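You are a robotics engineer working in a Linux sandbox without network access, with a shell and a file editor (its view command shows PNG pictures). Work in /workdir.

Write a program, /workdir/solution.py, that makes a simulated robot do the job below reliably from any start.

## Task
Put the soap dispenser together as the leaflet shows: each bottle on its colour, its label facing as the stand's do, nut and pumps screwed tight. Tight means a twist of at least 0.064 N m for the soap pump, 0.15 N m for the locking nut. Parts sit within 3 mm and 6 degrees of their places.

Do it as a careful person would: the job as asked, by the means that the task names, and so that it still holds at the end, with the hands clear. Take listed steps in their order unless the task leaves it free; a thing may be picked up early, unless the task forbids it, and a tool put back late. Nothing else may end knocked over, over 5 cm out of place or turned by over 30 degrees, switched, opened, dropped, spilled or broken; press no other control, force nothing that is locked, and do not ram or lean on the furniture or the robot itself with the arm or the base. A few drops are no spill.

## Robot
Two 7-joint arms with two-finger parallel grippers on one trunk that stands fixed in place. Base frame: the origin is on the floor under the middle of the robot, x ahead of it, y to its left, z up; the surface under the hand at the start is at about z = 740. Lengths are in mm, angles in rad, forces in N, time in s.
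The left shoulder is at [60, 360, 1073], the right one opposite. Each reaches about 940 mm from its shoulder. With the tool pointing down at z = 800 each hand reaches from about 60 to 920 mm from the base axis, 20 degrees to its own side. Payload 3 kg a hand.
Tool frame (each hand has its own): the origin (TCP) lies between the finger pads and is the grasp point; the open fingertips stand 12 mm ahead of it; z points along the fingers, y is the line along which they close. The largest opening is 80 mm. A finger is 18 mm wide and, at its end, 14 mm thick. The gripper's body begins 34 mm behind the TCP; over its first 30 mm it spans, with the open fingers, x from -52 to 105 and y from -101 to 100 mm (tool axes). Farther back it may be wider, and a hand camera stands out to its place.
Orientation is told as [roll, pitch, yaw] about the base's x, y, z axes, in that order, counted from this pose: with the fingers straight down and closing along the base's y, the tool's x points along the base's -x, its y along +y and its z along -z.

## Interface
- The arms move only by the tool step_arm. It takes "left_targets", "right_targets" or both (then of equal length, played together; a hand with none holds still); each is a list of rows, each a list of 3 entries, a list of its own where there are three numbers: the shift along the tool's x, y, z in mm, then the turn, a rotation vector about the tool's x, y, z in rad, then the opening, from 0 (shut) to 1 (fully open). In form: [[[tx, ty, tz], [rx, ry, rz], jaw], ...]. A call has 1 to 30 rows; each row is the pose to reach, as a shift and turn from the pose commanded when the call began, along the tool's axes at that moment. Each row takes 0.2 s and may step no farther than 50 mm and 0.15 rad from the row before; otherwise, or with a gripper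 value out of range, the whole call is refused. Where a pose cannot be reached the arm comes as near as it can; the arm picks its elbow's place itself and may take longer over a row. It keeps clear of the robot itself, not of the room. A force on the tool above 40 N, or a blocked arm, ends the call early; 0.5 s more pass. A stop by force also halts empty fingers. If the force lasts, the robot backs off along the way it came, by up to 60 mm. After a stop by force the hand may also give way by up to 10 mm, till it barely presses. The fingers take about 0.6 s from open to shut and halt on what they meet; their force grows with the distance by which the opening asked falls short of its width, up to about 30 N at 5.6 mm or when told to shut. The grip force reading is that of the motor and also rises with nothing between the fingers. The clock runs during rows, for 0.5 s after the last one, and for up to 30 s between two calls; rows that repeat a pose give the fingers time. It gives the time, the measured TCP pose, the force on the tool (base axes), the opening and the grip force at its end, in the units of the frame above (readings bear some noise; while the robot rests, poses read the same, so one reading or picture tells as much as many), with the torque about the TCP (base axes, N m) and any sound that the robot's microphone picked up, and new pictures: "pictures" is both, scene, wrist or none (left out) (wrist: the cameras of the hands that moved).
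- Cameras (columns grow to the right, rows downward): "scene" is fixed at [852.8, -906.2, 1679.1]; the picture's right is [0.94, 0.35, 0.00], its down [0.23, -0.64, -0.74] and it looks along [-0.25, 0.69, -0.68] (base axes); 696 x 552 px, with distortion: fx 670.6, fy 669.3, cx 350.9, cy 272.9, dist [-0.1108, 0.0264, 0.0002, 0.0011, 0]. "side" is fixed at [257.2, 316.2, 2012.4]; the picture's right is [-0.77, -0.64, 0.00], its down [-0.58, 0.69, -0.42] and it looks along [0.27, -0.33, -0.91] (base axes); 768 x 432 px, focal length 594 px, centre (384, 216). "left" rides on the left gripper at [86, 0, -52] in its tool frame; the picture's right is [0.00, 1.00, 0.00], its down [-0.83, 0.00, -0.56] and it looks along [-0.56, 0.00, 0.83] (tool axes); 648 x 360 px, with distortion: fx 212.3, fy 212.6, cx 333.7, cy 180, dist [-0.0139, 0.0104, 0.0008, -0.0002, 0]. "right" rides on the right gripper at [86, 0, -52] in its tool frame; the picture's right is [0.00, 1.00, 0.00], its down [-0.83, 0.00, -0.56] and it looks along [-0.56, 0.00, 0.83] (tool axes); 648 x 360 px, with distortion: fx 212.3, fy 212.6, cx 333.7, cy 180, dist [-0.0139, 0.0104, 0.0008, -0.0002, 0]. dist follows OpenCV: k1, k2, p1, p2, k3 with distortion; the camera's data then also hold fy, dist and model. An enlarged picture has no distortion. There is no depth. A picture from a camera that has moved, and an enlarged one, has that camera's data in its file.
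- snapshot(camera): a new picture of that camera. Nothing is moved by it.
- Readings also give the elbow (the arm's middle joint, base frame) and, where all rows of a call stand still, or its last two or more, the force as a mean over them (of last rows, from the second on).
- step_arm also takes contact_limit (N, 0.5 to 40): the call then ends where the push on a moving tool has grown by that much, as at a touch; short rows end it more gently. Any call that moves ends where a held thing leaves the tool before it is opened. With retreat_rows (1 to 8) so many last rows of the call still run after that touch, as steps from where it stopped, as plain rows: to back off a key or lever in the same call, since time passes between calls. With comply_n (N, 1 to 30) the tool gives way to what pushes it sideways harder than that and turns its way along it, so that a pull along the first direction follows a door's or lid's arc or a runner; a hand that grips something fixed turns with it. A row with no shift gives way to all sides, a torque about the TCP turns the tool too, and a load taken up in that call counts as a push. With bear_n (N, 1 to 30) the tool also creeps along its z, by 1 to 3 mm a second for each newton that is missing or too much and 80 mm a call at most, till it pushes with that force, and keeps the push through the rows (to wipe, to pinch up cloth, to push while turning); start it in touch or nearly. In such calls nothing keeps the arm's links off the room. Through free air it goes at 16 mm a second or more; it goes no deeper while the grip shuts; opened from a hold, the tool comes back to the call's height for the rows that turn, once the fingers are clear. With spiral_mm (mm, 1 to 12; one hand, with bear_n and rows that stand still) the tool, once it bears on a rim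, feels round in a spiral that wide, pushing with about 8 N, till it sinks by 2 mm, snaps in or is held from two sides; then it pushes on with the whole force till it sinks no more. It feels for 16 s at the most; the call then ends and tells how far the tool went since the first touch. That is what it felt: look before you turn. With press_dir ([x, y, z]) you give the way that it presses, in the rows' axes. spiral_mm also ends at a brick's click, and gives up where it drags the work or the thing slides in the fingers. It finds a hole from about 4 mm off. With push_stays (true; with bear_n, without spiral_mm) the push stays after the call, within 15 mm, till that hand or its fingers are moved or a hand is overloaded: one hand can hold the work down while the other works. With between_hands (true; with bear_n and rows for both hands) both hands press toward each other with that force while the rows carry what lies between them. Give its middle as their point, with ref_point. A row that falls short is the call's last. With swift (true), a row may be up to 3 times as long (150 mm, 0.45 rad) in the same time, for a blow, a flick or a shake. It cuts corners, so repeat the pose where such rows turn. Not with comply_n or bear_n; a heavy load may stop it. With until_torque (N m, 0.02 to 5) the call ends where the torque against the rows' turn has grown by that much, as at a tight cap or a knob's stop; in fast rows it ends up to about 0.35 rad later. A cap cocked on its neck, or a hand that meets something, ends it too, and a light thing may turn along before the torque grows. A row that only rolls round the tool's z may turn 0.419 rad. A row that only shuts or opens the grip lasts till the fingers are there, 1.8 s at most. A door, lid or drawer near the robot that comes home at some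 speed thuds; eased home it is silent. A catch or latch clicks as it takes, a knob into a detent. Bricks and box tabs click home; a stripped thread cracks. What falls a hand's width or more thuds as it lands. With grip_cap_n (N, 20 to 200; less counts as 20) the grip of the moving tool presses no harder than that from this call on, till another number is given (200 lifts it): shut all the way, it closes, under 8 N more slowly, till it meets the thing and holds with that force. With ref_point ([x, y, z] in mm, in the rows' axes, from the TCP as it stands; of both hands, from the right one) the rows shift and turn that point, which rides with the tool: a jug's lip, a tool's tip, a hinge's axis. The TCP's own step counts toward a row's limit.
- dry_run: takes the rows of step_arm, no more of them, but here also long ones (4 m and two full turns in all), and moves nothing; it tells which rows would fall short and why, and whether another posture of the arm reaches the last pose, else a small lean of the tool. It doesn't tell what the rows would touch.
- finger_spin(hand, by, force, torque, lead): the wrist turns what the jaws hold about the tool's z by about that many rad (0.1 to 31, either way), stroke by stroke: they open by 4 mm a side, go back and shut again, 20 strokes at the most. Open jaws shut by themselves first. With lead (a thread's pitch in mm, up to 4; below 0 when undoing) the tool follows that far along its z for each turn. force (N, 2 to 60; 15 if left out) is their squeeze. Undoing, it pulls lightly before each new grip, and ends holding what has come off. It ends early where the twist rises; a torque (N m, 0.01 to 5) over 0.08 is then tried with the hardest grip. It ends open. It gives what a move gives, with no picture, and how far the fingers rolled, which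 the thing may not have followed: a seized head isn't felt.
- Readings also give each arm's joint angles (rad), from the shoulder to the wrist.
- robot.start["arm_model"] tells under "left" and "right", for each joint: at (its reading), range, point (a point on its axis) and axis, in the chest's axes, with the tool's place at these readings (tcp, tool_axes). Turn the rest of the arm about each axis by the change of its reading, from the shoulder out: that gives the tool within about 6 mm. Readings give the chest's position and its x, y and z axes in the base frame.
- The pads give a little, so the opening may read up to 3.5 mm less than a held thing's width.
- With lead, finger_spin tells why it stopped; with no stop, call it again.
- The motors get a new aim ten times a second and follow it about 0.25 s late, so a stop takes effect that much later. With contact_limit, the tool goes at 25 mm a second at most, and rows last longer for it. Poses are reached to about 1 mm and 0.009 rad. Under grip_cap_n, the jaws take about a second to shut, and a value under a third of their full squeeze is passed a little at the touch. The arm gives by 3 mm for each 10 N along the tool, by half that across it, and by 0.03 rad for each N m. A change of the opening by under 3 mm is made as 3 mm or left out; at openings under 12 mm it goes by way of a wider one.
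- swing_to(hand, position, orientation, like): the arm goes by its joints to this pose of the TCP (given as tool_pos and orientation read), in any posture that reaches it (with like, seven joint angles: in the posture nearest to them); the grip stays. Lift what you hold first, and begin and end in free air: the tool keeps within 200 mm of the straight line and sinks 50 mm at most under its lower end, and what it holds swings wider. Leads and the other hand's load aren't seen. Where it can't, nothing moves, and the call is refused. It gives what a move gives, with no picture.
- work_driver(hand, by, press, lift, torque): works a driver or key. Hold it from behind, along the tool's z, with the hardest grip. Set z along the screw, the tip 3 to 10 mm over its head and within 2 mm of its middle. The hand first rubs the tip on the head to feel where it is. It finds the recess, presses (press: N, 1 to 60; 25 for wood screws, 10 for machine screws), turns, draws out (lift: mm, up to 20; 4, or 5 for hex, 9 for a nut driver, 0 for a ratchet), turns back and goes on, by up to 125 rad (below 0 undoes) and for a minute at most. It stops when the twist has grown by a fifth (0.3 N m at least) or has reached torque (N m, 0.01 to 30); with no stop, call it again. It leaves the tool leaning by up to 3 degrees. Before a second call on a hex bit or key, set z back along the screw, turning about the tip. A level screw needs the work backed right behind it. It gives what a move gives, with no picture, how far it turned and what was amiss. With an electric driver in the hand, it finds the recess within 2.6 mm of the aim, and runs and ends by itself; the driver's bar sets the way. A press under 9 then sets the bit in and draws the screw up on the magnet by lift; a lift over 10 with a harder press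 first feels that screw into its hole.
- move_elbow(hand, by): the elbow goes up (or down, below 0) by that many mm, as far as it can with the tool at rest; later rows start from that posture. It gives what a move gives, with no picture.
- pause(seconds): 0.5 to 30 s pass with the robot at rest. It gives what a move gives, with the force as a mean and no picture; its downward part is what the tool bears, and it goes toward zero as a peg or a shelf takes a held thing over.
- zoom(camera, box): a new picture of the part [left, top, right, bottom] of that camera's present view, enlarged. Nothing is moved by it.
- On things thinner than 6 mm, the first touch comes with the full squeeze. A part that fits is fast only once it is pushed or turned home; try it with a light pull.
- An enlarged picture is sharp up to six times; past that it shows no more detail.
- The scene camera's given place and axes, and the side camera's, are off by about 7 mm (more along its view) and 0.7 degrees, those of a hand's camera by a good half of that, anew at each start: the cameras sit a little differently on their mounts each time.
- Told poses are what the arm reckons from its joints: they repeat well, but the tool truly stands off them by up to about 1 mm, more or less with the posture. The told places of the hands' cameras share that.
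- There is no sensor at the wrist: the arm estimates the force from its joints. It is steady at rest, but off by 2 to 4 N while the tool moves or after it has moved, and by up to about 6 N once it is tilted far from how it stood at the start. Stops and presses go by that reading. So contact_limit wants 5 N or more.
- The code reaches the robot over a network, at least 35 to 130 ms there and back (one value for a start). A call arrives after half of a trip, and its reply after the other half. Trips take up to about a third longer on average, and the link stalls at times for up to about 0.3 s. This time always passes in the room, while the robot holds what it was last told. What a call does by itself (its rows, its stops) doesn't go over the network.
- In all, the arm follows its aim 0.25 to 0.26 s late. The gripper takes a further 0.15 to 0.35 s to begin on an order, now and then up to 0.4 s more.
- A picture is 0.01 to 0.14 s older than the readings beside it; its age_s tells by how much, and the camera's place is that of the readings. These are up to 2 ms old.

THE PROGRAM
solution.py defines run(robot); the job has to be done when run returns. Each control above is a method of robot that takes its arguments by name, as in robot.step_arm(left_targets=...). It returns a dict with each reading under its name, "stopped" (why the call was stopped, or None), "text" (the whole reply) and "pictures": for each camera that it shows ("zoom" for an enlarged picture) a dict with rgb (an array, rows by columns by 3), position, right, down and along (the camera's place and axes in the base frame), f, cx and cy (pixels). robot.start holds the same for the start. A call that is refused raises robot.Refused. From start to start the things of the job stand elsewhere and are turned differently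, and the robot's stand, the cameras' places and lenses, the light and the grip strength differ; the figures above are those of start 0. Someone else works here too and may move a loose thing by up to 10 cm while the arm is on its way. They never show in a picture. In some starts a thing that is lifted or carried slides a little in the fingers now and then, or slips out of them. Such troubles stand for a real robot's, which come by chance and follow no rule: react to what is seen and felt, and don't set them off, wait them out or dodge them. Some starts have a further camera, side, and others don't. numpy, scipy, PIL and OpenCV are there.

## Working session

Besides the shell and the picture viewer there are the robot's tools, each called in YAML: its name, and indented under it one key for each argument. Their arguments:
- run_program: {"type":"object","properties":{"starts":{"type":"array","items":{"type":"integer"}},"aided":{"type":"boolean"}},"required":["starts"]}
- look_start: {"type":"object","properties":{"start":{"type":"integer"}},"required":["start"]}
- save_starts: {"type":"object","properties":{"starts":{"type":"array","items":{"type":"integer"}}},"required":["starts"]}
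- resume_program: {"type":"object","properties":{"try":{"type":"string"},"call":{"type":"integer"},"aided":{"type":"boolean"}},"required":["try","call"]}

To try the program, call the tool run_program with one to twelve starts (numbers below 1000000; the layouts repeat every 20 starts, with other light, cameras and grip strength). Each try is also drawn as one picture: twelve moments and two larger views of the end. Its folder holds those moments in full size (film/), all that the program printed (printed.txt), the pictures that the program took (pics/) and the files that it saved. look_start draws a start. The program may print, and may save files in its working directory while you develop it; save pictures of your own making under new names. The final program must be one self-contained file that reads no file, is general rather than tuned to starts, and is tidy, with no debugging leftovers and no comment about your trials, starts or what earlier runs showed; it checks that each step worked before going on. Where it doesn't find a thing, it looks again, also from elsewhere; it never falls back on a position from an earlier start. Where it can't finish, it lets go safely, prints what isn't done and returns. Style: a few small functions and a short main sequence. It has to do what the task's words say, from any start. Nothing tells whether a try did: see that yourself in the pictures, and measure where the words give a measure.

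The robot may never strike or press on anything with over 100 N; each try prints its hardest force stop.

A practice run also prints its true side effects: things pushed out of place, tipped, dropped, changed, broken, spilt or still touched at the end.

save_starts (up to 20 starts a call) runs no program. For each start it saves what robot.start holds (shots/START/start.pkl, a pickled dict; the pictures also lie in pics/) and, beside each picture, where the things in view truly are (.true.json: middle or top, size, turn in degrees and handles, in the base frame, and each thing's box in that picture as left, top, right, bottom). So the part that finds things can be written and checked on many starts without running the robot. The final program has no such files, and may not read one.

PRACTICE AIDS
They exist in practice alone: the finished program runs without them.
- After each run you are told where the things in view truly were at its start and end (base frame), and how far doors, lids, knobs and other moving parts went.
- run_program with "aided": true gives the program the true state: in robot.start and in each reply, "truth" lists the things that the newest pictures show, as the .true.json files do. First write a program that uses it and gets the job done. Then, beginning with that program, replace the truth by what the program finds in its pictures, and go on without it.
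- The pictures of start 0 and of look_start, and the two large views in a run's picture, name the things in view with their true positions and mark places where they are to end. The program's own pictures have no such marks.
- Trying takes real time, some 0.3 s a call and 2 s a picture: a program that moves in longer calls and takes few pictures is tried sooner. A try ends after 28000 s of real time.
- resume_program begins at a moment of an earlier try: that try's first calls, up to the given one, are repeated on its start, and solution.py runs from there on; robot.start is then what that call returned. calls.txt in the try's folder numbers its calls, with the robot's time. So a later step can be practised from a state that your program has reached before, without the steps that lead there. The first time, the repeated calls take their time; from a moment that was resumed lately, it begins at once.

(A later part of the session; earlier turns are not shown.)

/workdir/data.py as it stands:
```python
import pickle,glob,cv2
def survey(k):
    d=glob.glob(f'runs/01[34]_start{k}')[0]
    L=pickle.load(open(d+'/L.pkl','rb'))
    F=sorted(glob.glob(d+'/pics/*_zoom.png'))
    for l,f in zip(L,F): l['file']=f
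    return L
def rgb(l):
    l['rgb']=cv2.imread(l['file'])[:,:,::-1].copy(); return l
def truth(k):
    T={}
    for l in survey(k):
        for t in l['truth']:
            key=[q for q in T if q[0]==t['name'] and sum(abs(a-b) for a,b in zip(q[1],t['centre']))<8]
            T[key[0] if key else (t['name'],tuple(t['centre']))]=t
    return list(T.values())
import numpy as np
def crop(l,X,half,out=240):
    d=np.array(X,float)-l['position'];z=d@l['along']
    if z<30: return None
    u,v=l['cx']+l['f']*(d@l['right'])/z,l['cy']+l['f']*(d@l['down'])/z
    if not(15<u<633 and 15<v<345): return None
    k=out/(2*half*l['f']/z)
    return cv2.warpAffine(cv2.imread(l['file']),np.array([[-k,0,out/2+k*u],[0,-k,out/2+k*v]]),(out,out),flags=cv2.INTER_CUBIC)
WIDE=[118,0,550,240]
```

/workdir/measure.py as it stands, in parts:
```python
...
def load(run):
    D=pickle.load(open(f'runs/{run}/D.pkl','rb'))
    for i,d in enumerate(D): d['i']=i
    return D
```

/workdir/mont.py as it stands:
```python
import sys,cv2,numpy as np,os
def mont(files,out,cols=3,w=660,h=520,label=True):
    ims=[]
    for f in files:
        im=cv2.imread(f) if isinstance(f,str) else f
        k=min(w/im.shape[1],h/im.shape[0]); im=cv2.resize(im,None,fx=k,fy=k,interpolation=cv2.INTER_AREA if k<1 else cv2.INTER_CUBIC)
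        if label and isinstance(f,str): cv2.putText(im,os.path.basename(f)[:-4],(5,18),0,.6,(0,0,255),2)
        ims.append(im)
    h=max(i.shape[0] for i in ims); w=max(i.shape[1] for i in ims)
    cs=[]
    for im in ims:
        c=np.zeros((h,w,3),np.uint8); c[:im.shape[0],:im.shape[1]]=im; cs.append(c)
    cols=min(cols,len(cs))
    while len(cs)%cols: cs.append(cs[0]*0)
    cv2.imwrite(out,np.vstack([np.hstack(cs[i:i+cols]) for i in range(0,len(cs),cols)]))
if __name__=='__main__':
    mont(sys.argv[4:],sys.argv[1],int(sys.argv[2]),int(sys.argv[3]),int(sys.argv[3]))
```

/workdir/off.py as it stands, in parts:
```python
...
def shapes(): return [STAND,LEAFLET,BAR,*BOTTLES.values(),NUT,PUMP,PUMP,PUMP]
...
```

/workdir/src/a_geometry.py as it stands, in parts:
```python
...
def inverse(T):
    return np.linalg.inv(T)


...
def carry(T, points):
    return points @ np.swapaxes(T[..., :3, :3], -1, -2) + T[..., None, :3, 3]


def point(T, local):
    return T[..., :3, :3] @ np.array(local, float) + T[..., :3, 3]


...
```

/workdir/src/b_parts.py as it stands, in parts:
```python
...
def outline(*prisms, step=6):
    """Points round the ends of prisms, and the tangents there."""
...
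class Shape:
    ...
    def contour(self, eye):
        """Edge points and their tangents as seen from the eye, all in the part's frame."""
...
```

```bash
cd /workdir && cat src/d_arm.py src/e_plan.py off.py t8.py
```

```text
# ---------------------------------------------------------------- kinematics

class Chain:
    """Forward and inverse kinematics of one arm, for batches of postures."""

    def __init__(self, model, chest):
        self.zero = np.array(model["at"])
        self.low, self.high = np.array(model["range"]).T
        self.points = carry(chest, np.array(model["point"] + [model["tcp"]]))
        self.axes = unit(np.array(model["axis"])) @ chest[:3, :3].T
        self.tool = chest[:3, :3] @ Rotation.from_matrix(np.array(model["tool_axes"]).T).as_matrix()

    def forward(self, q):
        """The tool's poses, and the joints' points and axes."""
        R, at = np.tile(np.eye(3), (len(q), 1, 1)), np.tile(self.points[0], (len(q), 1))
        points, axes = [], []
        for axis, link, angle in zip(self.axes, np.diff(self.points, axis=0), (q - self.zero).T[..., None, None]):
            points.append(at)
            axes.append(R @ axis)
            K = np.cross(np.eye(3), axis)
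            R = R @ (np.eye(3) + np.sin(angle) * K + (1 - np.cos(angle)) * (K @ K))
            at = at + R @ link
        T = np.tile(np.eye(4), (len(q), 1, 1))
        T[:, :3, :3], T[:, :3, 3] = R @ self.tool, at
        return T, np.stack(points, 1), np.stack(axes, 1)

    def follow(self, q, goals, steps=8, relax=0.0):
        """The postures that q leads to at the goals, and their room to the joints' ends (-1: out of reach)."""
        low = np.maximum(self.low, [-9, -9, -9, 0.5, -9, -9, -9])
        high = np.minimum(self.high, [9, 9, 9, 9, 9, 2.6, 9])
        for step in range(steps + 1):
            T, points, axes = self.forward(q)
            turn = np.cross(T[:, :3, :3], goals[:, :3, :3], axis=1).sum(2) / 2
            facing = (T[:, :3, :3] * goals[:, :3, :3]).sum((1, 2)) > 1
            error = np.c_[(goals[:, :3, 3] - T[:, :3, 3]) / 300, np.where(facing[:, None], turn, unit(turn))]
            if step == steps:
                return q, np.where(length(error) < 0.004, np.minimum(q - low, high - q).min(1), -1)
            J = np.concatenate([np.cross(axes, T[:, None, :3, 3] - points) / 300, axes], 2)
            ease = np.exp(3 * (low - q)) - np.exp(3 * (q - high)) - 0.15 * q * [0, 0, 1, 0, 0.3, 0, 0]
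            ease *= relax * (step < steps - 4)
            error -= np.einsum("nji,nj->ni", J, ease)
            move = ease + (J @ np.linalg.solve(np.swapaxes(J, 1, 2) @ J + 0.003 * np.eye(6), error[..., None]))[..., 0]
            q = np.clip(q + move / np.maximum(1, abs(move).max(1) / 0.5)[:, None], low, high)

    def solve(self, goals):
        """A roomy, elbow-up posture for each goal."""
        way = goals[:, :3, 3] - 150 * goals[:, :3, 2] - self.points[0]
        bearing, sense = np.arctan2(way[:, 1], way[:, 0]), self.axes[0, 2]
        heading = np.arctan2(-goals[:, 1, 0] - goals[:, 0, 1], goals[:, 1, 1] - goals[:, 0, 0])
        middle = (self.low[6] + self.high[6]) / 2
        seed = np.tile([0, 0.3, 0, 2.0, 0, 0.9, 0.0], (len(goals), 1))
        seed[:, 0] = sense * bearing
        seed[:, 6] = middle + wrapped(sense * (bearing - heading) - middle)
        q, room = self.follow(seed, goals, 20, 0.5)
        for elbow in (0.9, -0.9):
            cramped = np.flatnonzero(room < 0.3)
            other, more = self.follow(seed[cramped] + [elbow, 0.3, -elbow, 0, 0, 0, 0], goals[cramped], 20, 0.5)
            better = more > room[cramped]
            q[cramped[better]], room[cramped[better]] = other[better], more[better]
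        return q, room

    def forearm(self, q):
        """Points from the elbow to the wrist."""
        points = self.forward(q)[1]
        return np.linspace(points[:, 3], points[:, 4], 6, axis=1)


# ---------------------------------------------------------------- planning

CLEAR = 185     # height over the board that is above everything but the leaflet


def balls(prisms, small=2.0, step=7):
    """Balls (x, y, z, radius) that line prisms."""
    found = []
    for x, y, z0, z1, a, b, r in prisms:
        half = np.array([a, b, (z1 - z0) / 2])
        radius = min(max(r, small), half.min())
        cells = grid(*(np.linspace(-1, 1, int(np.ceil(2 * h / max(step, radius))) + 1) for h in half - radius))
        centres = cells[abs(cells).max(1) == 1] * (half - radius) + (x, y, (z0 + z1) / 2)
        found.append(np.c_[centres, np.full(len(centres), radius)])
    return np.vstack(found)


FINGER_BALLS = balls(fingers(0), 1, 9)
HAND_BALLS = np.r_[FINGER_BALLS, balls([block(20, 101, -42, -34)], 4, 11), balls(HAND[1:3], 3, 14),
                   balls([HAND[0], *HAND[3:]], 20)]


def hand_balls(T, opening):
    """The centres of the hand's balls for batches of poses and openings."""
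    side = np.sign(HAND_BALLS[:, 1]) * (np.arange(len(HAND_BALLS)) < len(FINGER_BALLS))
    return carry(T, HAND_BALLS[:, :3] + np.multiply.outer(opening, np.outer(side / 2, Y)))


def risk(centres, radii, bodies, rises=(0, 10, 22, 40, 70)):
    """A cost for each set of balls that grows as they near bodies on their way straight up; infinite if they touch."""
    cost, (x, y, z) = np.zeros(len(centres)), np.float32(np.moveaxis(centres, -1, 0)).copy()
    reach = np.float32(radii + 15)
    for T, prisms in bodies:
        corners = carry(T, np.vstack([grid((u - a, u + a), (v - b, v + b), ends) for u, v, *ends, a, b, _ in prisms]))
        low, high, gap = corners.min(0), corners.max(0), np.full(len(centres), 15.0)
        sets, near = np.nonzero((x > low[0] - reach) & (x < high[0] + reach) & (y > low[1] - reach) & (y < high[1] + reach)
                                & (z < high[2] + reach) & (cost < np.inf)[:, None])
        for rise in rises:
            sets, near = sets[gap[sets] > 1], near[gap[sets] > 1]
            np.minimum.at(gap, sets, distance(centres[sets, near] + rise * Z, [(T, prisms)]) - radii[near])
        cost += np.where(gap > 1, (3 if prisms is GROUND else 10) * (1 / gap.clip(1) - 1 / 15), np.inf)
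    return cost


def hand_risk(T, opening, bodies):
    opening, cost = np.broadcast_to(opening, len(T)), np.full(len(T), np.inf)
    downward = np.flatnonzero(T[:, 2, 2] < -0.25)
    for some in np.array_split(downward, len(downward) // 400 + 1):
        cost[some] = risk(hand_balls(T[some], opening[some]), HAND_BALLS[:, 3], bodies) + 2 * (1 + T[some, 2, 2])
    return cost


@dataclass
class Grip:
    T: np.ndarray       # the tool's pose in the part's frame
    width: float
    cost: float
    firm: bool          # whether it holds the part truly enough to fit it
    aside: float = 0    # how far the fingers slide the part as they shut

    @property
    def opening(self):
        return self.width + 9 + 2 * abs(self.aside)

    @property
    def taking(self):
        return self.T @ pose(self.aside * Y) if self.aside else self.T


def side_grips(height, width, back, spins, tilts, cost=0.0, firm=True, skews=0):
    """Grips across a part's axis, with the tool tilted away from that axis."""
    tools = pose(height * Z) @ attitudes(spins, np.add(tilts, 180), skews) @ pose(-back * Z)
    return [Grip(T, width, cost, firm) for T in tools]


def grips(shape, T):
    """All the ways to hold a part that has this pose."""
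    up = T[2, :3]
    level = ROUND + np.degrees(np.arctan2(up[1], up[0]))
    slant = np.outer((-1, 1), (20, 35, 45, 55, 65, 75, 90, 105, 115, 125, 135)).ravel()
    if shape is BAR:
        return [Grip(pose(y * Y) @ grip.T, 51.5, abs(y) / 10 + abs(aside) / 5, True, aside)
                for y in (0, -31, 31, -85, 85) for aside in (-9, 0, 9) for grip in side_grips(15.5, 0, 0, (90, 270), 0)]
    if shape is NUT:
        return (side_grips(7.5, 24, 7.5, level, 0) + side_grips(7.5, 24, 7.5, level, slant, 2)
                + side_grips(12, 24, 7.5, level, slant[abs(slant) < 40], 3))
    if shape is PUMP:
        collar = side_grips(85, 30, 4.5, level, 0) + side_grips(85, 30, 4.5, level, slant, 1)
        if up[2] > 0.7:
            return collar
        lengthwise = [grip for skew in (0, -15, 15, -28, 28) for grip in
                      side_grips(95.5, 41 + abs(skew) / 4, 16.5, level, (-90, 90), 3 + abs(skew) / 5, False, 90 + skew)]
        tube = [grip for height in (63, 46, 28, 10) for skew in (0, -25, 25) for grip in
                side_grips(height, 5 + abs(skew) / 3, 8, level[::12], slant, 8 + abs(skew) / 6 - height / 20, False, skew)]
        return collar + lengthwise + tube
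    return (side_grips(90, 42, 4, ROUND[::6], 0) + side_grips(113, 22, 3, level, 0, 5)
            + [grip for height in (78, 50, 20, 6) for grip in side_grips(height, 42, 4, ROUND[::6], slant, 6 - height / 20)])


@dataclass
class Move:
    arm: "Arm"
    grip: Grip
    goal: np.ndarray        # where the part is to stand
    postures: np.ndarray    # the arm's, as it takes the part and as it sets it down
    cost: float


def posture_cost(arm, q, room, bodies):
    """What speaks against postures: joints near their ends, or a forearm near something."""
    return np.where(room > 0.1, 0.6 / room.clip(0.1), np.inf) + risk(arm.chain.forearm(q), np.full(6, 75), bodies, [0])


def plan_move(part, goals, bodies, arms, fitting):
    """The cheapest way to take a part and set it at one of the goals, or None."""
    options = [grip for grip in grips(part.shape, part.T) if grip.firm or not fitting]
    G, opening = np.array([grip.T for grip in options]), np.array([grip.opening for grip in options])
    taking = part.T @ [grip.taking for grip in options]
    take = hand_risk(taking, opening, [*bodies, part.body]) + [grip.cost for grip in options] + 4 * abs(taking[:, 2, 1])
    take[(goals[:, 2, :3] @ G[:, :3, 2].T).min(0, initial=0) > -0.25] = np.inf
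    best, chosen = None, np.argsort(take)[:min(40, np.isfinite(take).sum())]
    which, where = grid(chosen, range(len(goals))).astype(int).T
    cost = take[which] + hand_risk(goals[where] @ G[which], opening[which], bodies)
    pairs = np.argsort(cost)[:min(250, np.isfinite(cost).sum())]
    which, where, cost = which[pairs], where[pairs], cost[pairs]
    for goal in set(where):
        same = where == goal
        cost[same] += hand_risk(goals[goal] @ G[which[same]], opening[which[same]], [(goals[goal], part.shape.solids)]) / 2
    for arm in arms if len(pairs) else ():
        q, room = arm.chain.solve(np.r_[taking[which], goals[where] @ G[which]])
        ends = q.reshape(2, -1, 7)
        total = (cost + posture_cost(arm, q, room, bodies).reshape(2, -1).sum(0)
                 + 0.3 * abs(ends[0] - arm.joints).max(1) + 0.3 * abs(ends[0] - ends[1]).max(1))
        if total.min() < (best.cost if best else np.inf):
            pair = total.argmin()
            best = Move(arm, options[which[pair]], goals[where[pair]], ends[:, pair], total[pair])
    return best


def resting_places(part, stand, bodies, upright):
    """Poses at free spots in front of the stand where a part may be set down, upright or lying."""
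    attitude = pose()
    if not upright:
        attitude = pose(turn=turn_of(part.T))
        attitude = spun(unit(np.cross(Z, attitude[:3, 2] + 1e-3 * X)), np.arcsin(attitude[2, 2].clip(-1, 1))) @ attitude
    attitude = attitude @ pose(np.negative(part.shape.middle))
    spots = np.r_[grid(np.arange(-290, -249, 20), np.arange(-400, 401, 20), -10.6),
                  grid(np.arange(-240, 0, 20), (-420, -380, 380, 420), -10.6), grid(-110, np.arange(-220, 221, 20), 0)]
    spots = carry(stand, spots) - carry(attitude, part.shape.rims[0])[:, 2].min() * Z
    free = distance(spots, [body for body in bodies if body[1] is not GROUND])
    spots = spots[apart(spots, free.clip(0, 170) - abs(spots[:, 0] - 520) / 5 - abs(spots[:, 1]) / 20, 120, 4)]
    spots = spots[distance(spots, [body for body in bodies if body[1] is not GROUND]) > 70]
    return (pose(spots)[:, None] @ attitudes(ROUND[::2]) @ attitude).reshape(-1, 4, 4)
import os
os.environ['OPENBLAS_NUM_THREADS']='1'
import time,sys
from data import *
from mont import mont
for f in ('a_geometry','b_parts','c_vision','d_arm','e_plan'): exec(compile(open(f'src/{f}.py').read(),f'src/{f}.py','exec'))
np.set_printoptions(suppress=True,linewidth=200,precision=2)
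class FakeArm:
    def __init__(s,n): s.name=n; s.mount=pose()
    def bodies(s): return []
def views_of(k,pick=lambda l:l['box']==WIDE):
    arms={n:FakeArm(n) for n in('left','right')};V=[]
    for l in survey(k):
        if pick(l): v=View(rgb(l),arms[l['hand']],l['box']==WIDE);v.l=l;V.append(v)
    return V,list(arms.values())
def true_stand(k): return pose([t['centre'][:2] for t in truth(k) if 'stand' in t['name']][0]+[751])
def draw(v,items,k=1.5,about=None,half=80,out=300):
    a=cv2.resize(v.rgb[:,:,::-1],None,fx=k,fy=k);o=np.zeros(2)+(k-1)/2
    if about is not None:
        l=point(inverse(v.T),about);u=v.project(l)
        if not v.shows(u): return None
        k=out/(2*half*v.f/l[2]);o=out/2-k*u
        a=cv2.warpAffine(v.rgb[:,:,::-1],np.array([[k,0,o[0]],[0,k,o[1]]]),(out,out),flags=cv2.INTER_CUBIC)
    eye=v.T[:3,3]
    for sh,T in items:
        P=carry(T,sh.contour(point(inverse(T),eye))[0]);ok=first_hit(eye,P-eye,[(t,s.solids) for s,t in items]+list(v.hand))>1
        for p in v.project(carry(inverse(v.T),P[ok])):
            if v.shows(p): cv2.circle(a,tuple(np.round((p*k+o)*8).astype(int)),6,(0,0,255),-1,cv2.LINE_AA,3)
    return a
def calibrated(k,pick=lambda l:l['box']==WIDE):
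    V,arms=views_of(k,pick);T,m=pickle.load(open('cal.pkl','rb'))[k]
    for a,x in zip(arms,m): a.mount=x
    return V,arms,T
def true_pose(t):
    return pose(t['centre'])@spun(Z,np.radians(t['yaw']))@spun(X,np.radians(t['tilt']))@pose([0,0,-t['size'][2]/2])
SURVEY=lambda l:l['box'][2]-l['box'][0] in(432,216) and l['station'] in (0,1,3,4,5)
def shapes(): return [STAND,LEAFLET,BAR,*BOTTLES.values(),NUT,PUMP,PUMP,PUMP]
def scene(k):
    V,arms,S=calibrated(k,SURVEY);return V,list(zip(shapes(),pickle.load(open('found.pkl','rb'))[k]))
def strip(V,items,i,half,n=8,out=230):
    sh,T=items[i];c=point(T,sh.middle)
    ims=[draw(v,[items[i]],about=c,half=half,out=out) for v in V if not v.wide and v.sees(c[None],[(t,s.solids) for s,t in items[:2]])[0]]
    ims=[x for x in ims if x is not None][-n:]
    return ims+[ims[0]*0]*(n-len(ims))
from off import *
F=pickle.load(open('found.pkl','rb'))
class P:
    def __init__(s,n,shape,T): s.name,s.shape,s.T=n,shape,T
    @property
    def body(s): return s.T,s.shape.solids
def desc(m,p):
    if not m: return '--'
    return f'{m.arm.name[0]}{m.grip.width:.0f}/{np.degrees(np.arccos(-(p.T@m.grip.T)[2,2])):.0f}={m.cost:.0f}'
def one(k):
    st=pickle.load(open(f'shots/{k}/start.pkl','rb'));arms=[];t=time.time()
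    for n in('left','right'):
        a=FakeArm(n);a.chain=Chain(st['arm_model'][n],pose(st['chest position']));a.joints=np.array(st[n+'_joint angles']);arms.append(a)
    S=F[k][0];parts=[P(n,s,T) for n,s,T in zip(['bar','ye','bl','gr','nut','p','p','p'],shapes()[2:],F[k][2:])]
    for p in parts: p.T=pose(-min(0,distance(carry(p.T,p.shape.rims[0]),[(S,GROUND)]).min())*Z)@p.T
    fixed=[(S,GROUND),(S,RACK),(S,FRAME),(F[k][1],LEAFLET.solids)]
    goals=[S@pose([0,0,98.9])@attitudes((0,180))]+[S@pose([0,y,10.4])[None] for y in PLACES]+[S@pose([0,-118,120])@attitudes(ROUND)]+[S@pose([0,0,47.4])@attitudes(ROUND)]*3
    built=[(g[0],p.shape.solids) for g,p in zip(goals[:5],parts)]+[(S@pose([0,62,41.4]),PUMP.solids)];out=f'{k}'
    for i,(p,g) in enumerate(zip(parts,goals)):
        now=fixed+[q.body for q in parts if q is not p]
        late=now if 0<i<4 else fixed+(built[1:4] if i==0 else built[:4] if i==4 else built)+[q.body for q in parts[4+(i>4):] if q is not p]
        m=plan_move(p,g,late,arms,True);out+=f'|{p.name} {desc(m,p)}'
        if not m or m.cost>20:
            for B in [late,now][:1 if 0<i<4 else 2]:
                for up in (True,False)[i>4:]:
                    m=plan_move(p,resting_places(p,S,B,up),B,arms,False);out+=' '+desc(m,p)
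                    if m: break
    print(out,round(time.time()-t),flush=True)
if __name__=='__main__':
    from multiprocessing import Pool
    Pool(2).map(one,[int(a) for a in sys.argv[1:]] or range(20),1)
```

```bash
cd /workdir && cat ex_lib.py data.py mont.py && cat solution.py | tail -60 && ls runs && ls runs/014_start10 && ls shots/1 shots/1/pics
```

```text
import numpy as np, cv2, pickle, time
from scipy.spatial.transform import Rotation as Rot
R0=np.diag([-1.,1,-1])
def Rrpy(o): return Rot.from_euler('xyz',o).as_matrix()@R0
def rpy(R): return Rot.from_matrix(R@R0.T).as_euler('xyz')
def proj(p,X):
    d=np.array(X,float)-p['position']; z=d@p['along']
    x,y=d@p['right']/z,d@p['down']/z
    k=p.get('dist',np.zeros(5)); r=x*x+y*y; s=1+k[0]*r+k[1]*r*r
    return p['cx']+p['f']*x*s,p['cy']+p['f']*y*s
class B:
    def __init__(s,robot):
        s.r=robot; s.last=robot.start; s.jaw={'left':1,'right':1}
    def pose(s,h): return np.array(s.last[h+'_tool_pos']),Rrpy(s.last[h+'_orientation'])
    def go(s,h,p=None,R=None,jaw=None,v=40,w=.14,hold=0,show=False,**kw):
        p0,Ra=s.pose(h)
        p=p0 if p is None else np.array(p,float); R=Ra if R is None else R
        if jaw is not None: s.jaw[h]=jaw
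        d=Ra.T@(p-p0); rv=Rot.from_matrix(Ra.T@R).as_rotvec()
        n=int(max(1,np.ceil(np.linalg.norm(d)/v),np.ceil(np.linalg.norm(rv)/w)))
        m=min(n,30-hold)
        rows=[[(d*i/n).tolist(),(rv*i/n).tolist(),s.jaw[h]] for i in range(1,m+1)]
        rows+=[rows[-1]]*hold
        s.last=s.r.step_arm(**{h+'_targets':rows},**kw)
        if show or "out of reach" in s.last['text']: print(s.brief(h))
        if m<n and not s.last['stopped']: return s.go(h,p,R,jaw,v,w,hold,show,**kw)
        return s.last
    def brief(s,h):
        o='left' if h=='right' else 'right'
        return ' | '.join(l for l in s.last['text'].split('\n') if not l.startswith((o,'chest',h+'_elbow')))
    def snap(s,h):
        s.pic=s.r.snapshot(camera=h)['pictures'][h]; return s.pic
    def zoom(s,cam,X,k):
        u,v=proj(s.pic,X); H,W=s.pic['rgb'].shape[:2]
        w,h=W/k,H/k
        l=np.clip(u-w/2,0,W-w); t=np.clip(v-h/2,0,H-h)
        return s.r.zoom(camera=cam,box=[int(l),int(t),int(l+w),int(t+h)])['pictures']['zoom']
    def aim(s,h,X,dist,az,el):
        "camera at dist from X, looking at azimuth az, el below the horizon"
        R=Rrpy([0,-(np.radians(55.9)-el),az])
        al=R@np.array([-.56,0,.83]); c=np.array(X)-al*dist
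        s.go(h,c-R@np.array([86,0,-52.]),R); return s.snap(h)
    def say(b,t,h):
        r=b.last; extra=[l[:230] for l in r['text'].split('\n') if not l.startswith(('left_','right_','chest','time')) and 'joints allow' not in l]
        print(t,r['time_s'],r[h+'_tool_pos'],r[h+'_orientation'],'F',r[h+'_contact_force'],'T',r[h+'_torque'],'w',r[h+'_grip_width'],extra)
    def yaw(b,h,p,a):
        b.last=b.r.swing_to(hand=h,position=list(p),orientation=[0,0,np.radians(a)],like=[.3,0,0,2.2,0,1,.3+np.radians(a)*(1 if h=='left' else -1)])
    def truth(b,name,cam='side'):
        print('   ',[(t['centre'],t['yaw'],t['tilt']) for t in b.r.snapshot(camera=cam)['truth'] if name in t['name']])
import pickle,glob,cv2
def survey(k):
    d=glob.glob(f'runs/01[34]_start{k}')[0]
    L=pickle.load(open(d+'/L.pkl','rb'))
    F=sorted(glob.glob(d+'/pics/*_zoom.png'))
    for l,f in zip(L,F): l['file']=f
    return L
def rgb(l):
    l['rgb']=cv2.imread(l['file'])[:,:,::-1].copy(); return l
def truth(k):
    T={}
    for l in survey(k):
        for t in l['truth']:
            key=[q for q in T if q[0]==t['name'] and sum(abs(a-b) for a,b in zip(q[1],t['centre']))<8]
            T[key[0] if key else (t['name'],tuple(t['centre']))]=t
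    return list(T.values())
import numpy as np
def crop(l,X,half,out=240):
    d=np.array(X,float)-l['position'];z=d@l['along']
    if z<30: return None
    u,v=l['cx']+l['f']*(d@l['right'])/z,l['cy']+l['f']*(d@l['down'])/z
    if not(15<u<633 and 15<v<345): return None
    k=out/(2*half*l['f']/z)
    return cv2.warpAffine(cv2.imread(l['file']),np.array([[-k,0,out/2+k*u],[0,-k,out/2+k*v]]),(out,out),flags=cv2.INTER_CUBIC)
WIDE=[118,0,550,240]
import sys,cv2,numpy as np,os
def mont(files,out,cols=3,w=660,h=520,label=True):
    ims=[]
    for f in files:
        im=cv2.imread(f) if isinstance(f,str) else f
        k=min(w/im.shape[1],h/im.shape[0]); im=cv2.resize(im,None,fx=k,fy=k,interpolation=cv2.INTER_AREA if k<1 else cv2.INTER_CUBIC)
        if label and isinstance(f,str): cv2.putText(im,os.path.basename(f)[:-4],(5,18),0,.6,(0,0,255),2)
        ims.append(im)
    h=max(i.shape[0] for i in ims); w=max(i.shape[1] for i in ims)
    cs=[]
    for im in ims:
        c=np.zeros((h,w,3),np.uint8); c[:im.shape[0],:im.shape[1]]=im; cs.append(c)
    cols=min(cols,len(cs))
    while len(cs)%cols: cs.append(cs[0]*0)
    cv2.imwrite(out,np.vstack([np.hstack(cs[i:i+cols]) for i in range(0,len(cs),cols)]))
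if __name__=='__main__':
    mont(sys.argv[4:],sys.argv[1],int(sys.argv[2]),int(sys.argv[3]),int(sys.argv[3]))
class B:
    def __init__(s,robot):
        s.r=robot; s.last=robot.start; s.jaw={'left':1,'right':1}
    def pose(s,h): return np.array(s.last[h+'_tool_pos']),Rrpy(s.last[h+'_orientation'])
    def go(s,h,p=None,R=None,jaw=None,v=40,w=.14,hold=0,show=False,**kw):
        p0,Ra=s.pose(h)
        p=p0 if p is None else np.array(p,float); R=Ra if R is None else R
        if jaw is not None: s.jaw[h]=jaw
        d=Ra.T@(p-p0); rv=Rot.from_matrix(Ra.T@R).as_rotvec()
        n=int(max(1,np.ceil(np.linalg.norm(d)/v),np.ceil(np.linalg.norm(rv)/w)))
        m=min(n,30-hold)
        rows=[[(d*i/n).tolist(),(rv*i/n).tolist(),s.jaw[h]] for i in range(1,m+1)]
        rows+=[rows[-1]]*hold
        s.last=s.r.step_arm(**{h+'_targets':rows},**kw)
        if show or "out of reach" in s.last['text']: print(s.brief(h))
        if m<n and not s.last['stopped']: return s.go(h,p,R,jaw,v,w,hold,show,**kw)
        return s.last
    def brief(s,h):
        o='left' if h=='right' else 'right'
        return ' | '.join(l for l in s.last['text'].split('\n') if not l.startswith((o,'chest',h+'_elbow')))
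    def snap(s,h):
        s.pic=s.r.snapshot(camera=h)['pictures'][h]; return s.pic
    def zoom(s,cam,X,k):
        u,v=proj(s.pic,X); H,W=s.pic['rgb'].shape[:2]
        w,h=W/k,H/k
        l=np.clip(u-w/2,0,W-w); t=np.clip(v-h/2,0,H-h)
        return s.r.zoom(camera=cam,box=[int(l),int(t),int(l+w),int(t+h)])['pictures']['zoom']
    def aim(s,h,X,dist,az,el):
        "camera at dist from X, looking at azimuth az, el below the horizon"
        R=Rrpy([0,-(np.radians(55.9)-el),az])
        al=R@np.array([-.56,0,.83]); c=np.array(X)-al*dist
        s.go(h,c-R@np.array([86,0,-52.]),R); return s.snap(h)
    def say(b,t,h):
        r=b.last; extra=[l[:230] for l in r['text'].split('\n') if not l.startswith(('left_','right_','chest','time')) and 'joints allow' not in l]
        print(t,r['time_s'],r[h+'_tool_pos'],r[h+'_orientation'],'F',r[h+'_contact_force'],'T',r[h+'_torque'],'w',r[h+'_grip_width'],extra)
    def yaw(b,h,p,a):
        b.last=b.r.swing_to(hand=h,position=list(p),orientation=[0,0,np.radians(a)],like=[.3,0,0,2.2,0,1,.3+np.radians(a)*(1 if h=='left' else -1)])
    def truth(b,name,cam='side'):
        print('   ',[(t['centre'],t['yaw'],t['tilt']) for t in b.r.snapshot(camera=cam)['truth'] if name in t['name']])
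def run(robot):
    b=B(robot); L=[]
    S=np.array([t['centre'] for t in robot.start['truth'] if t['name']=='dispenser work board'][0])*[1,1,0]+[30,0,0]
    ch={h:Chain(robot.start['arm_model'][h],pose(robot.start['chest position'])) for h in('left','right')}
    def swing(h,p,R):
        T=np.eye(4);T[:3,:3]=R;T[:3,3]=p;q,m=ch[h].solve(T[None])
        try: b.last=robot.swing_to(hand=h,position=list(p),orientation=list(rpy(R)),like=q[0].tolist())
        except robot.Refused as e: print(h,p,m,str(e)[:200])
        if abs(q[0]-b.last[h+'_joint angles']).max()>.5: print('other',q.round(1),b.last[h+'_joint angles'])
    def shots(h,i,boxes):
        for box in boxes:
            r=robot.zoom(camera=h,box=box); p=dict(r['pictures']['zoom']); del p['rgb']
            L.append(dict(p,hand=h,station=i,box=box,truth=r['truth'],pos=b.last[h+'_tool_pos'],ori=b.last[h+'_orientation'],width=b.last[h+'_grip_width']))
    swing('right',[330,-560,1080],Rrpy([0,0,.5]))
    for h,s in(('left',1),('right',-1)):
        for i,(x,y,z,az,tilt) in enumerate(((-280,60,1160,0,0),(-200,260,1160,0,0),(0,120,1160,90,0),(20,480,1160,-90,0),(40,170,1160,-170,0),(-10,110,1050,-90,0),(-190,20,1020,0,20))):
            R=Rrpy([0,-np.radians(tilt),np.radians(s*az)])
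            swing(h,S+[x,s*y,z]-R@[86,0,-52],R)
            shots(h,i,[[0,0,648,360],[118,0,550,240]]+([[118+216*u,120*v,334+216*u,120+120*v] for v in(0,1) for u in(0,1)] if i<5 else [])+([[172,180,496,360]] if i in(2,3,5) else []))
        swing(h,[330,s*560,1080],Rrpy([0,0,-s*.5]))
    pickle.dump(L,open('L.pkl','wb'))
002_start7
003_start0
004_start18
005_start18
006_start18
007_start18
008_start18
009_start29
009_start49
009_start69
009_start9
010_start9
011_start9
012_start9
013_start0
013_start1
013_start2
013_start3
013_start4
013_start5
013_start6
013_start7
013_start8
013_start9
014_start10
014_start11
014_start12
014_start13
014_start14
014_start15
014_start16
014_start17
014_start18
014_start19
L.pkl
calls.txt
film
film.png
pics
printed.txt
solution.py
shots/1:
pics
start.pkl

shots/1/pics:
000_left.json
000_left.png
000_left.true.json
000_right.json
000_right.png
000_right.true.json
000_scene.json
000_scene.png
000_scene.true.json
000_side.json
000_side.png
000_side.true.json
```

```bash
cd /workdir && time python3 t8.py
```

```text
0|bar r52/0=7|ye l42/0=6|bl l42/35=10|gr l42/0=5|nut r24/3=6|p -- r41/30=13 r41/30=14|p -- r41/30=12 r41/30=12|p r30/4=8 4
1|bar l52/0=7|ye l42/0=5|bl -- l42/35=9|gr -- -- --|nut l24/2=5|p -- l30/0=6 l30/0=6|p -- r30/15=6 r30/25=7|p -- r41/15=12 r41/15=12 5
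2|bar l52/0=5|ye l42/0=5|bl l42/45=11|gr l42/0=7|nut -- -- -- -- --|p -- -- --|p -- -- r45/1=17|p -- -- -- 4
3|bar r52/0=7|ye l42/0=4|bl r42/0=4|gr l42/0=5|nut r24/2=6|p -- r30/0=6 r30/0=6|p -- l41/0=12 r41/15=12|p -- l30/0=8 r30/15=7 5
4|bar r52/0=7|ye l42/0=8|bl l42/0=4|gr l42/0=5|nut r24/17=8|p -- r48/1=13 r48/1=13|p -- r41/1=16 r41/1=17|p -- l30/25=7 l30/25=7 4
5|bar l52/0=5|ye l42/26=13|bl l42/0=5|gr l42/0=4|nut l24/2=6|p -- r30/15=6 r30/15=7|p -- r41/15=12 r41/15=13|p -- r41/15=12 r41/15=12 5
6|bar r52/0=7|ye r42/0=4|bl l42/35=11|gr l42/0=5|nut l24/36=7|p -- r30/16=7 r30/16=7|p l30/16=17|p r30/5=7 3
7|bar l52/0=7|ye l42/0=4|bl l42/0=4|gr l42/0=5|nut -- -- -- -- --|p -- r5/3=10 l5/3=10|p -- r41/15=12 r41/30=12|p r30/1=9 5
8|bar l52/0=5|ye l42/0=4|bl l42/0=5|gr r42/0=6|nut -- -- -- -- --|p -- r48/30=15 r48/30=15|p r30/1=7|p -- r41/30=12 r41/30=12 5
9|bar l52/0=7|ye r42/16=11|bl l42/0=4|gr l42/1=5|nut l24/46=11|p -- -- l41/16=13|p -- r30/0=6 r30/15=6|p -- r5/0=10 r5/0=10 4
10|bar r52/0=5|ye l42/0=5|bl l42/0=5|gr l42/1=5|nut l24/35=6|p -- r41/30=12 r41/30=12|p -- r41/16=13 r41/16=13|p -- r41/15=12 r41/30=12 5
11|bar r52/0=5|ye l42/0=4|bl -- l42/26=9|gr l42/1=5|nut r24/22=9|p -- -- l41/0=12|p -- r30/0=6 l30/0=5|p -- -- -- 4
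12|bar r52/0=7|ye r42/0=5|bl -- l42/45=9|gr l42/0=6|nut r24/21=9|p -- r30/35=10 r30/35=10|p -- -- r45/15=17|p -- r41/15=12 r41/15=12 4
13|bar l52/0=8|ye l42/46=12|bl l42/0=5|gr l42/1=4|nut l24/1=6|p -- r41/2=11 r41/2=11|p r30/55=13|p -- r30/14=7 r30/14=6 4
14|bar -- -- -- -- --|ye l42/0=5|bl l42/0=5|gr l42/0=4|nut l24/2=5|p -- r13/16=22 r13/1=16|p -- r41/30=13 r41/30=13|p -- r41/15=12 r41/15=12 4
15|bar l52/0=14|ye l42/0=4|bl l42/1=4|gr l42/45=10|nut l24/32=6|p -- r30/0=6 r30/0=6|p -- r41/15=12 r41/15=12|p -- r30/33=8 r30/33=8 5
17|bar -- -- -- -- --|ye l42/0=4|bl r42/0=4|gr r42/0=6|nut r24/2=5|p -- -- --|p l30/54=9|p -- r41/30=12 r41/30=12 3
16|bar l52/0=7|ye -- r42/36=9|bl l42/0=5|gr l42/55=11|nut -- -- -- -- --|p -- r41/0=11 r41/0=11|p -- l30/1=5 l30/1=5|p -- r30/35=10 r30/35=10 6
18|bar l52/0=7|ye l42/0=5|bl r42/0=4|gr l42/1=4|nut l24/1=6|p -- r48/15=14 r48/15=14|p r30/5=7|p -- r13/24=22 r13/24=22 4
19|bar l52/0=6|ye r42/35=11|bl l42/0=5|gr l42/0=6|nut l24/45=6|p -- -- l41/15=12|p -- l5/0=10 l5/0=10|p -- r41/15=12 r41/15=12 5
real	0m44.252s
user	1m23.611s
sys	0m2.234s
```

```bash
cd /workdir && cat > t9.py <<'E'
from off import *
F=pickle.load(open('found.pkl','rb'))
def top(k):
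    im=np.full((330,480,3),255,np.uint8)
    def uv(p): return np.c_[240-p[:,0+1]*.42,(1060-p[:,0])*.42]
    S=F[k][0]
    cols=[(0,0,0),(0,120,200),(120,120,120),(0,200,230),(230,100,0),(0,170,0),(0,0,255),(0,0,0),(0,0,0),(0,0,0)]
    for u in uv(carry(S,outline(*GROUND[1:],step=2)[0])): cv2.circle(im,tuple(u.astype(int)),1,(200,200,200),-1)
    for sh,T,c in zip(shapes(),F[k],cols):
        P=sh.contour(point(inverse(T),[600,0,5000]))[0]
        for u in uv(carry(T,P)): cv2.circle(im,tuple(u.astype(int)),0,c,-1)
    cv2.putText(im,str(k),(5,20),0,.7,(0,0,255),2)
    for s in(1,-1):
        cv2.circle(im,tuple(uv(np.array([[60,360*s,0]]))[0].astype(int)),int(795*.42),(255,200,200),1)
    return im
mont([top(k) for k in range(20)],'v/top.png',4,480,330)
for k in range(20):
    S=F[k][0]
    print(k,S[:2,3].round(),'nut',(point(F[k][6],NUT.middle)-S[:3,3]).round(),round(np.degrees(np.arccos(F[k][6][2,2]))),'pumps',[(*(point(T,PUMP.middle)-S[:3,3]).round().astype(int).tolist(),round(np.degrees(np.arccos(T[2,2])))) for T in F[k][7:]])
E
python3 t9.py
```

```text
0 [655. -40.] nut [-194. -231.   -3.] 3 pumps [(136, -277, 4, 90), (-30, -279, 15, 90), (9, -190, 88, 4)]
1 [655. 110.] nut [-173. -282.    6.] 2 pumps [(-237, -178, 4, 90), (101, -271, 15, 90), (-60, -277, 15, 90)]
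2 [756. 110.] nut [72. -7.  7.] 4 pumps [(-11, -318, 4, 90), (21, -165, 16, 91), (37, -318, 4, 90)]
3 [656. -91.] nut [-165. -248.    8.] 2 pumps [(-90, -318, 5, 90), (-195, -170, 4, 90), (90, 105, 15, 90)]
4 [655. -41.] nut [ -14. -283.    7.] 4 pumps [(83, -306, 4, 91), (67, -174, 15, 91), (-147, -222, 16, 90)]
5 [655.  10.] nut [-195. -197.   -4.] 2 pumps [(-148, -234, 16, 90), (-62, -264, 16, 90), (111, -311, 5, 90)]
6 [655.  10.] nut [-190. -106.    2.] 36 pumps [(95, -152, 16, 91), (-169, -254, 16, 91), (-79, -242, 88, 5)]
7 [706. 110.] nut [ 85. -97.   8.] 3 pumps [(-201, -84, 5, 87), (16, -272, 15, 90), (66, -194, 89, 1)]
8 [656. -40.] nut [ 133. -244.   -4.] 5 pumps [(177, -119, 4, 91), (-27, -194, 89, 1), (-48, -282, 15, 90)]
9 [655.  59.] nut [-191. -226.    2.] 91 pumps [(134, 35, 9, 86), (-111, -378, 5, 90), (-24, -385, 5, 90)]
10 [655.  60.] nut [-190. -200.    2.] 35 pumps [(65, -265, 15, 90), (134, -284, 5, 94), (-68, -263, 16, 90)]
11 [656. 110.] nut [  11. -260.    7.] 3 pumps [(109, -26, 16, 90), (-155, -160, 15, 90), (122, -205, 16, 109)]
12 [705. -40.] nut [  -2. -263.    7.] 3 pumps [(-165, -226, 15, 90), (31, -180, 16, 91), (-90, -262, 15, 90)]
13 [655.  60.] nut [-196. -114.   -4.] 1 pumps [(-195, 24, 4, 88), (-115, -338, 5, 90), (193, -353, 4, 89)]
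14 [656.  60.] nut [-174.  -91.    6.] 2 pumps [(106, -114, 16, 91), (10, -273, 15, 90), (127, -307, 4, 90)]
15 [655.  10.] nut [-192. -279.    1.] 32 pumps [(36, -346, 4, 90), (-44, -273, 15, 91), (116, -308, 3, 88)]
16 [755.  11.] nut [  76. -120.    8.] 2 pumps [(-125, -305, 4, 90), (-217, -127, 5, 91), (-80, -325, 4, 90)]
17 [655.   9.] nut [-177.  -44.    7.] 2 pumps [(117, -149, 16, 99), (-158, -197, 15, 89), (12, -270, 15, 90)]
18 [655.  61.] nut [-199. -108.   -5.] 1 pumps [(84, -261, 14, 91), (0, -242, 88, 5), (78, -178, 15, 91)]
19 [706.  60.] nut [-239.  175.   37.] 45 pumps [(73, 14, 16, 90), (-188, -305, 4, 90), (11, -254, 15, 90)]
```

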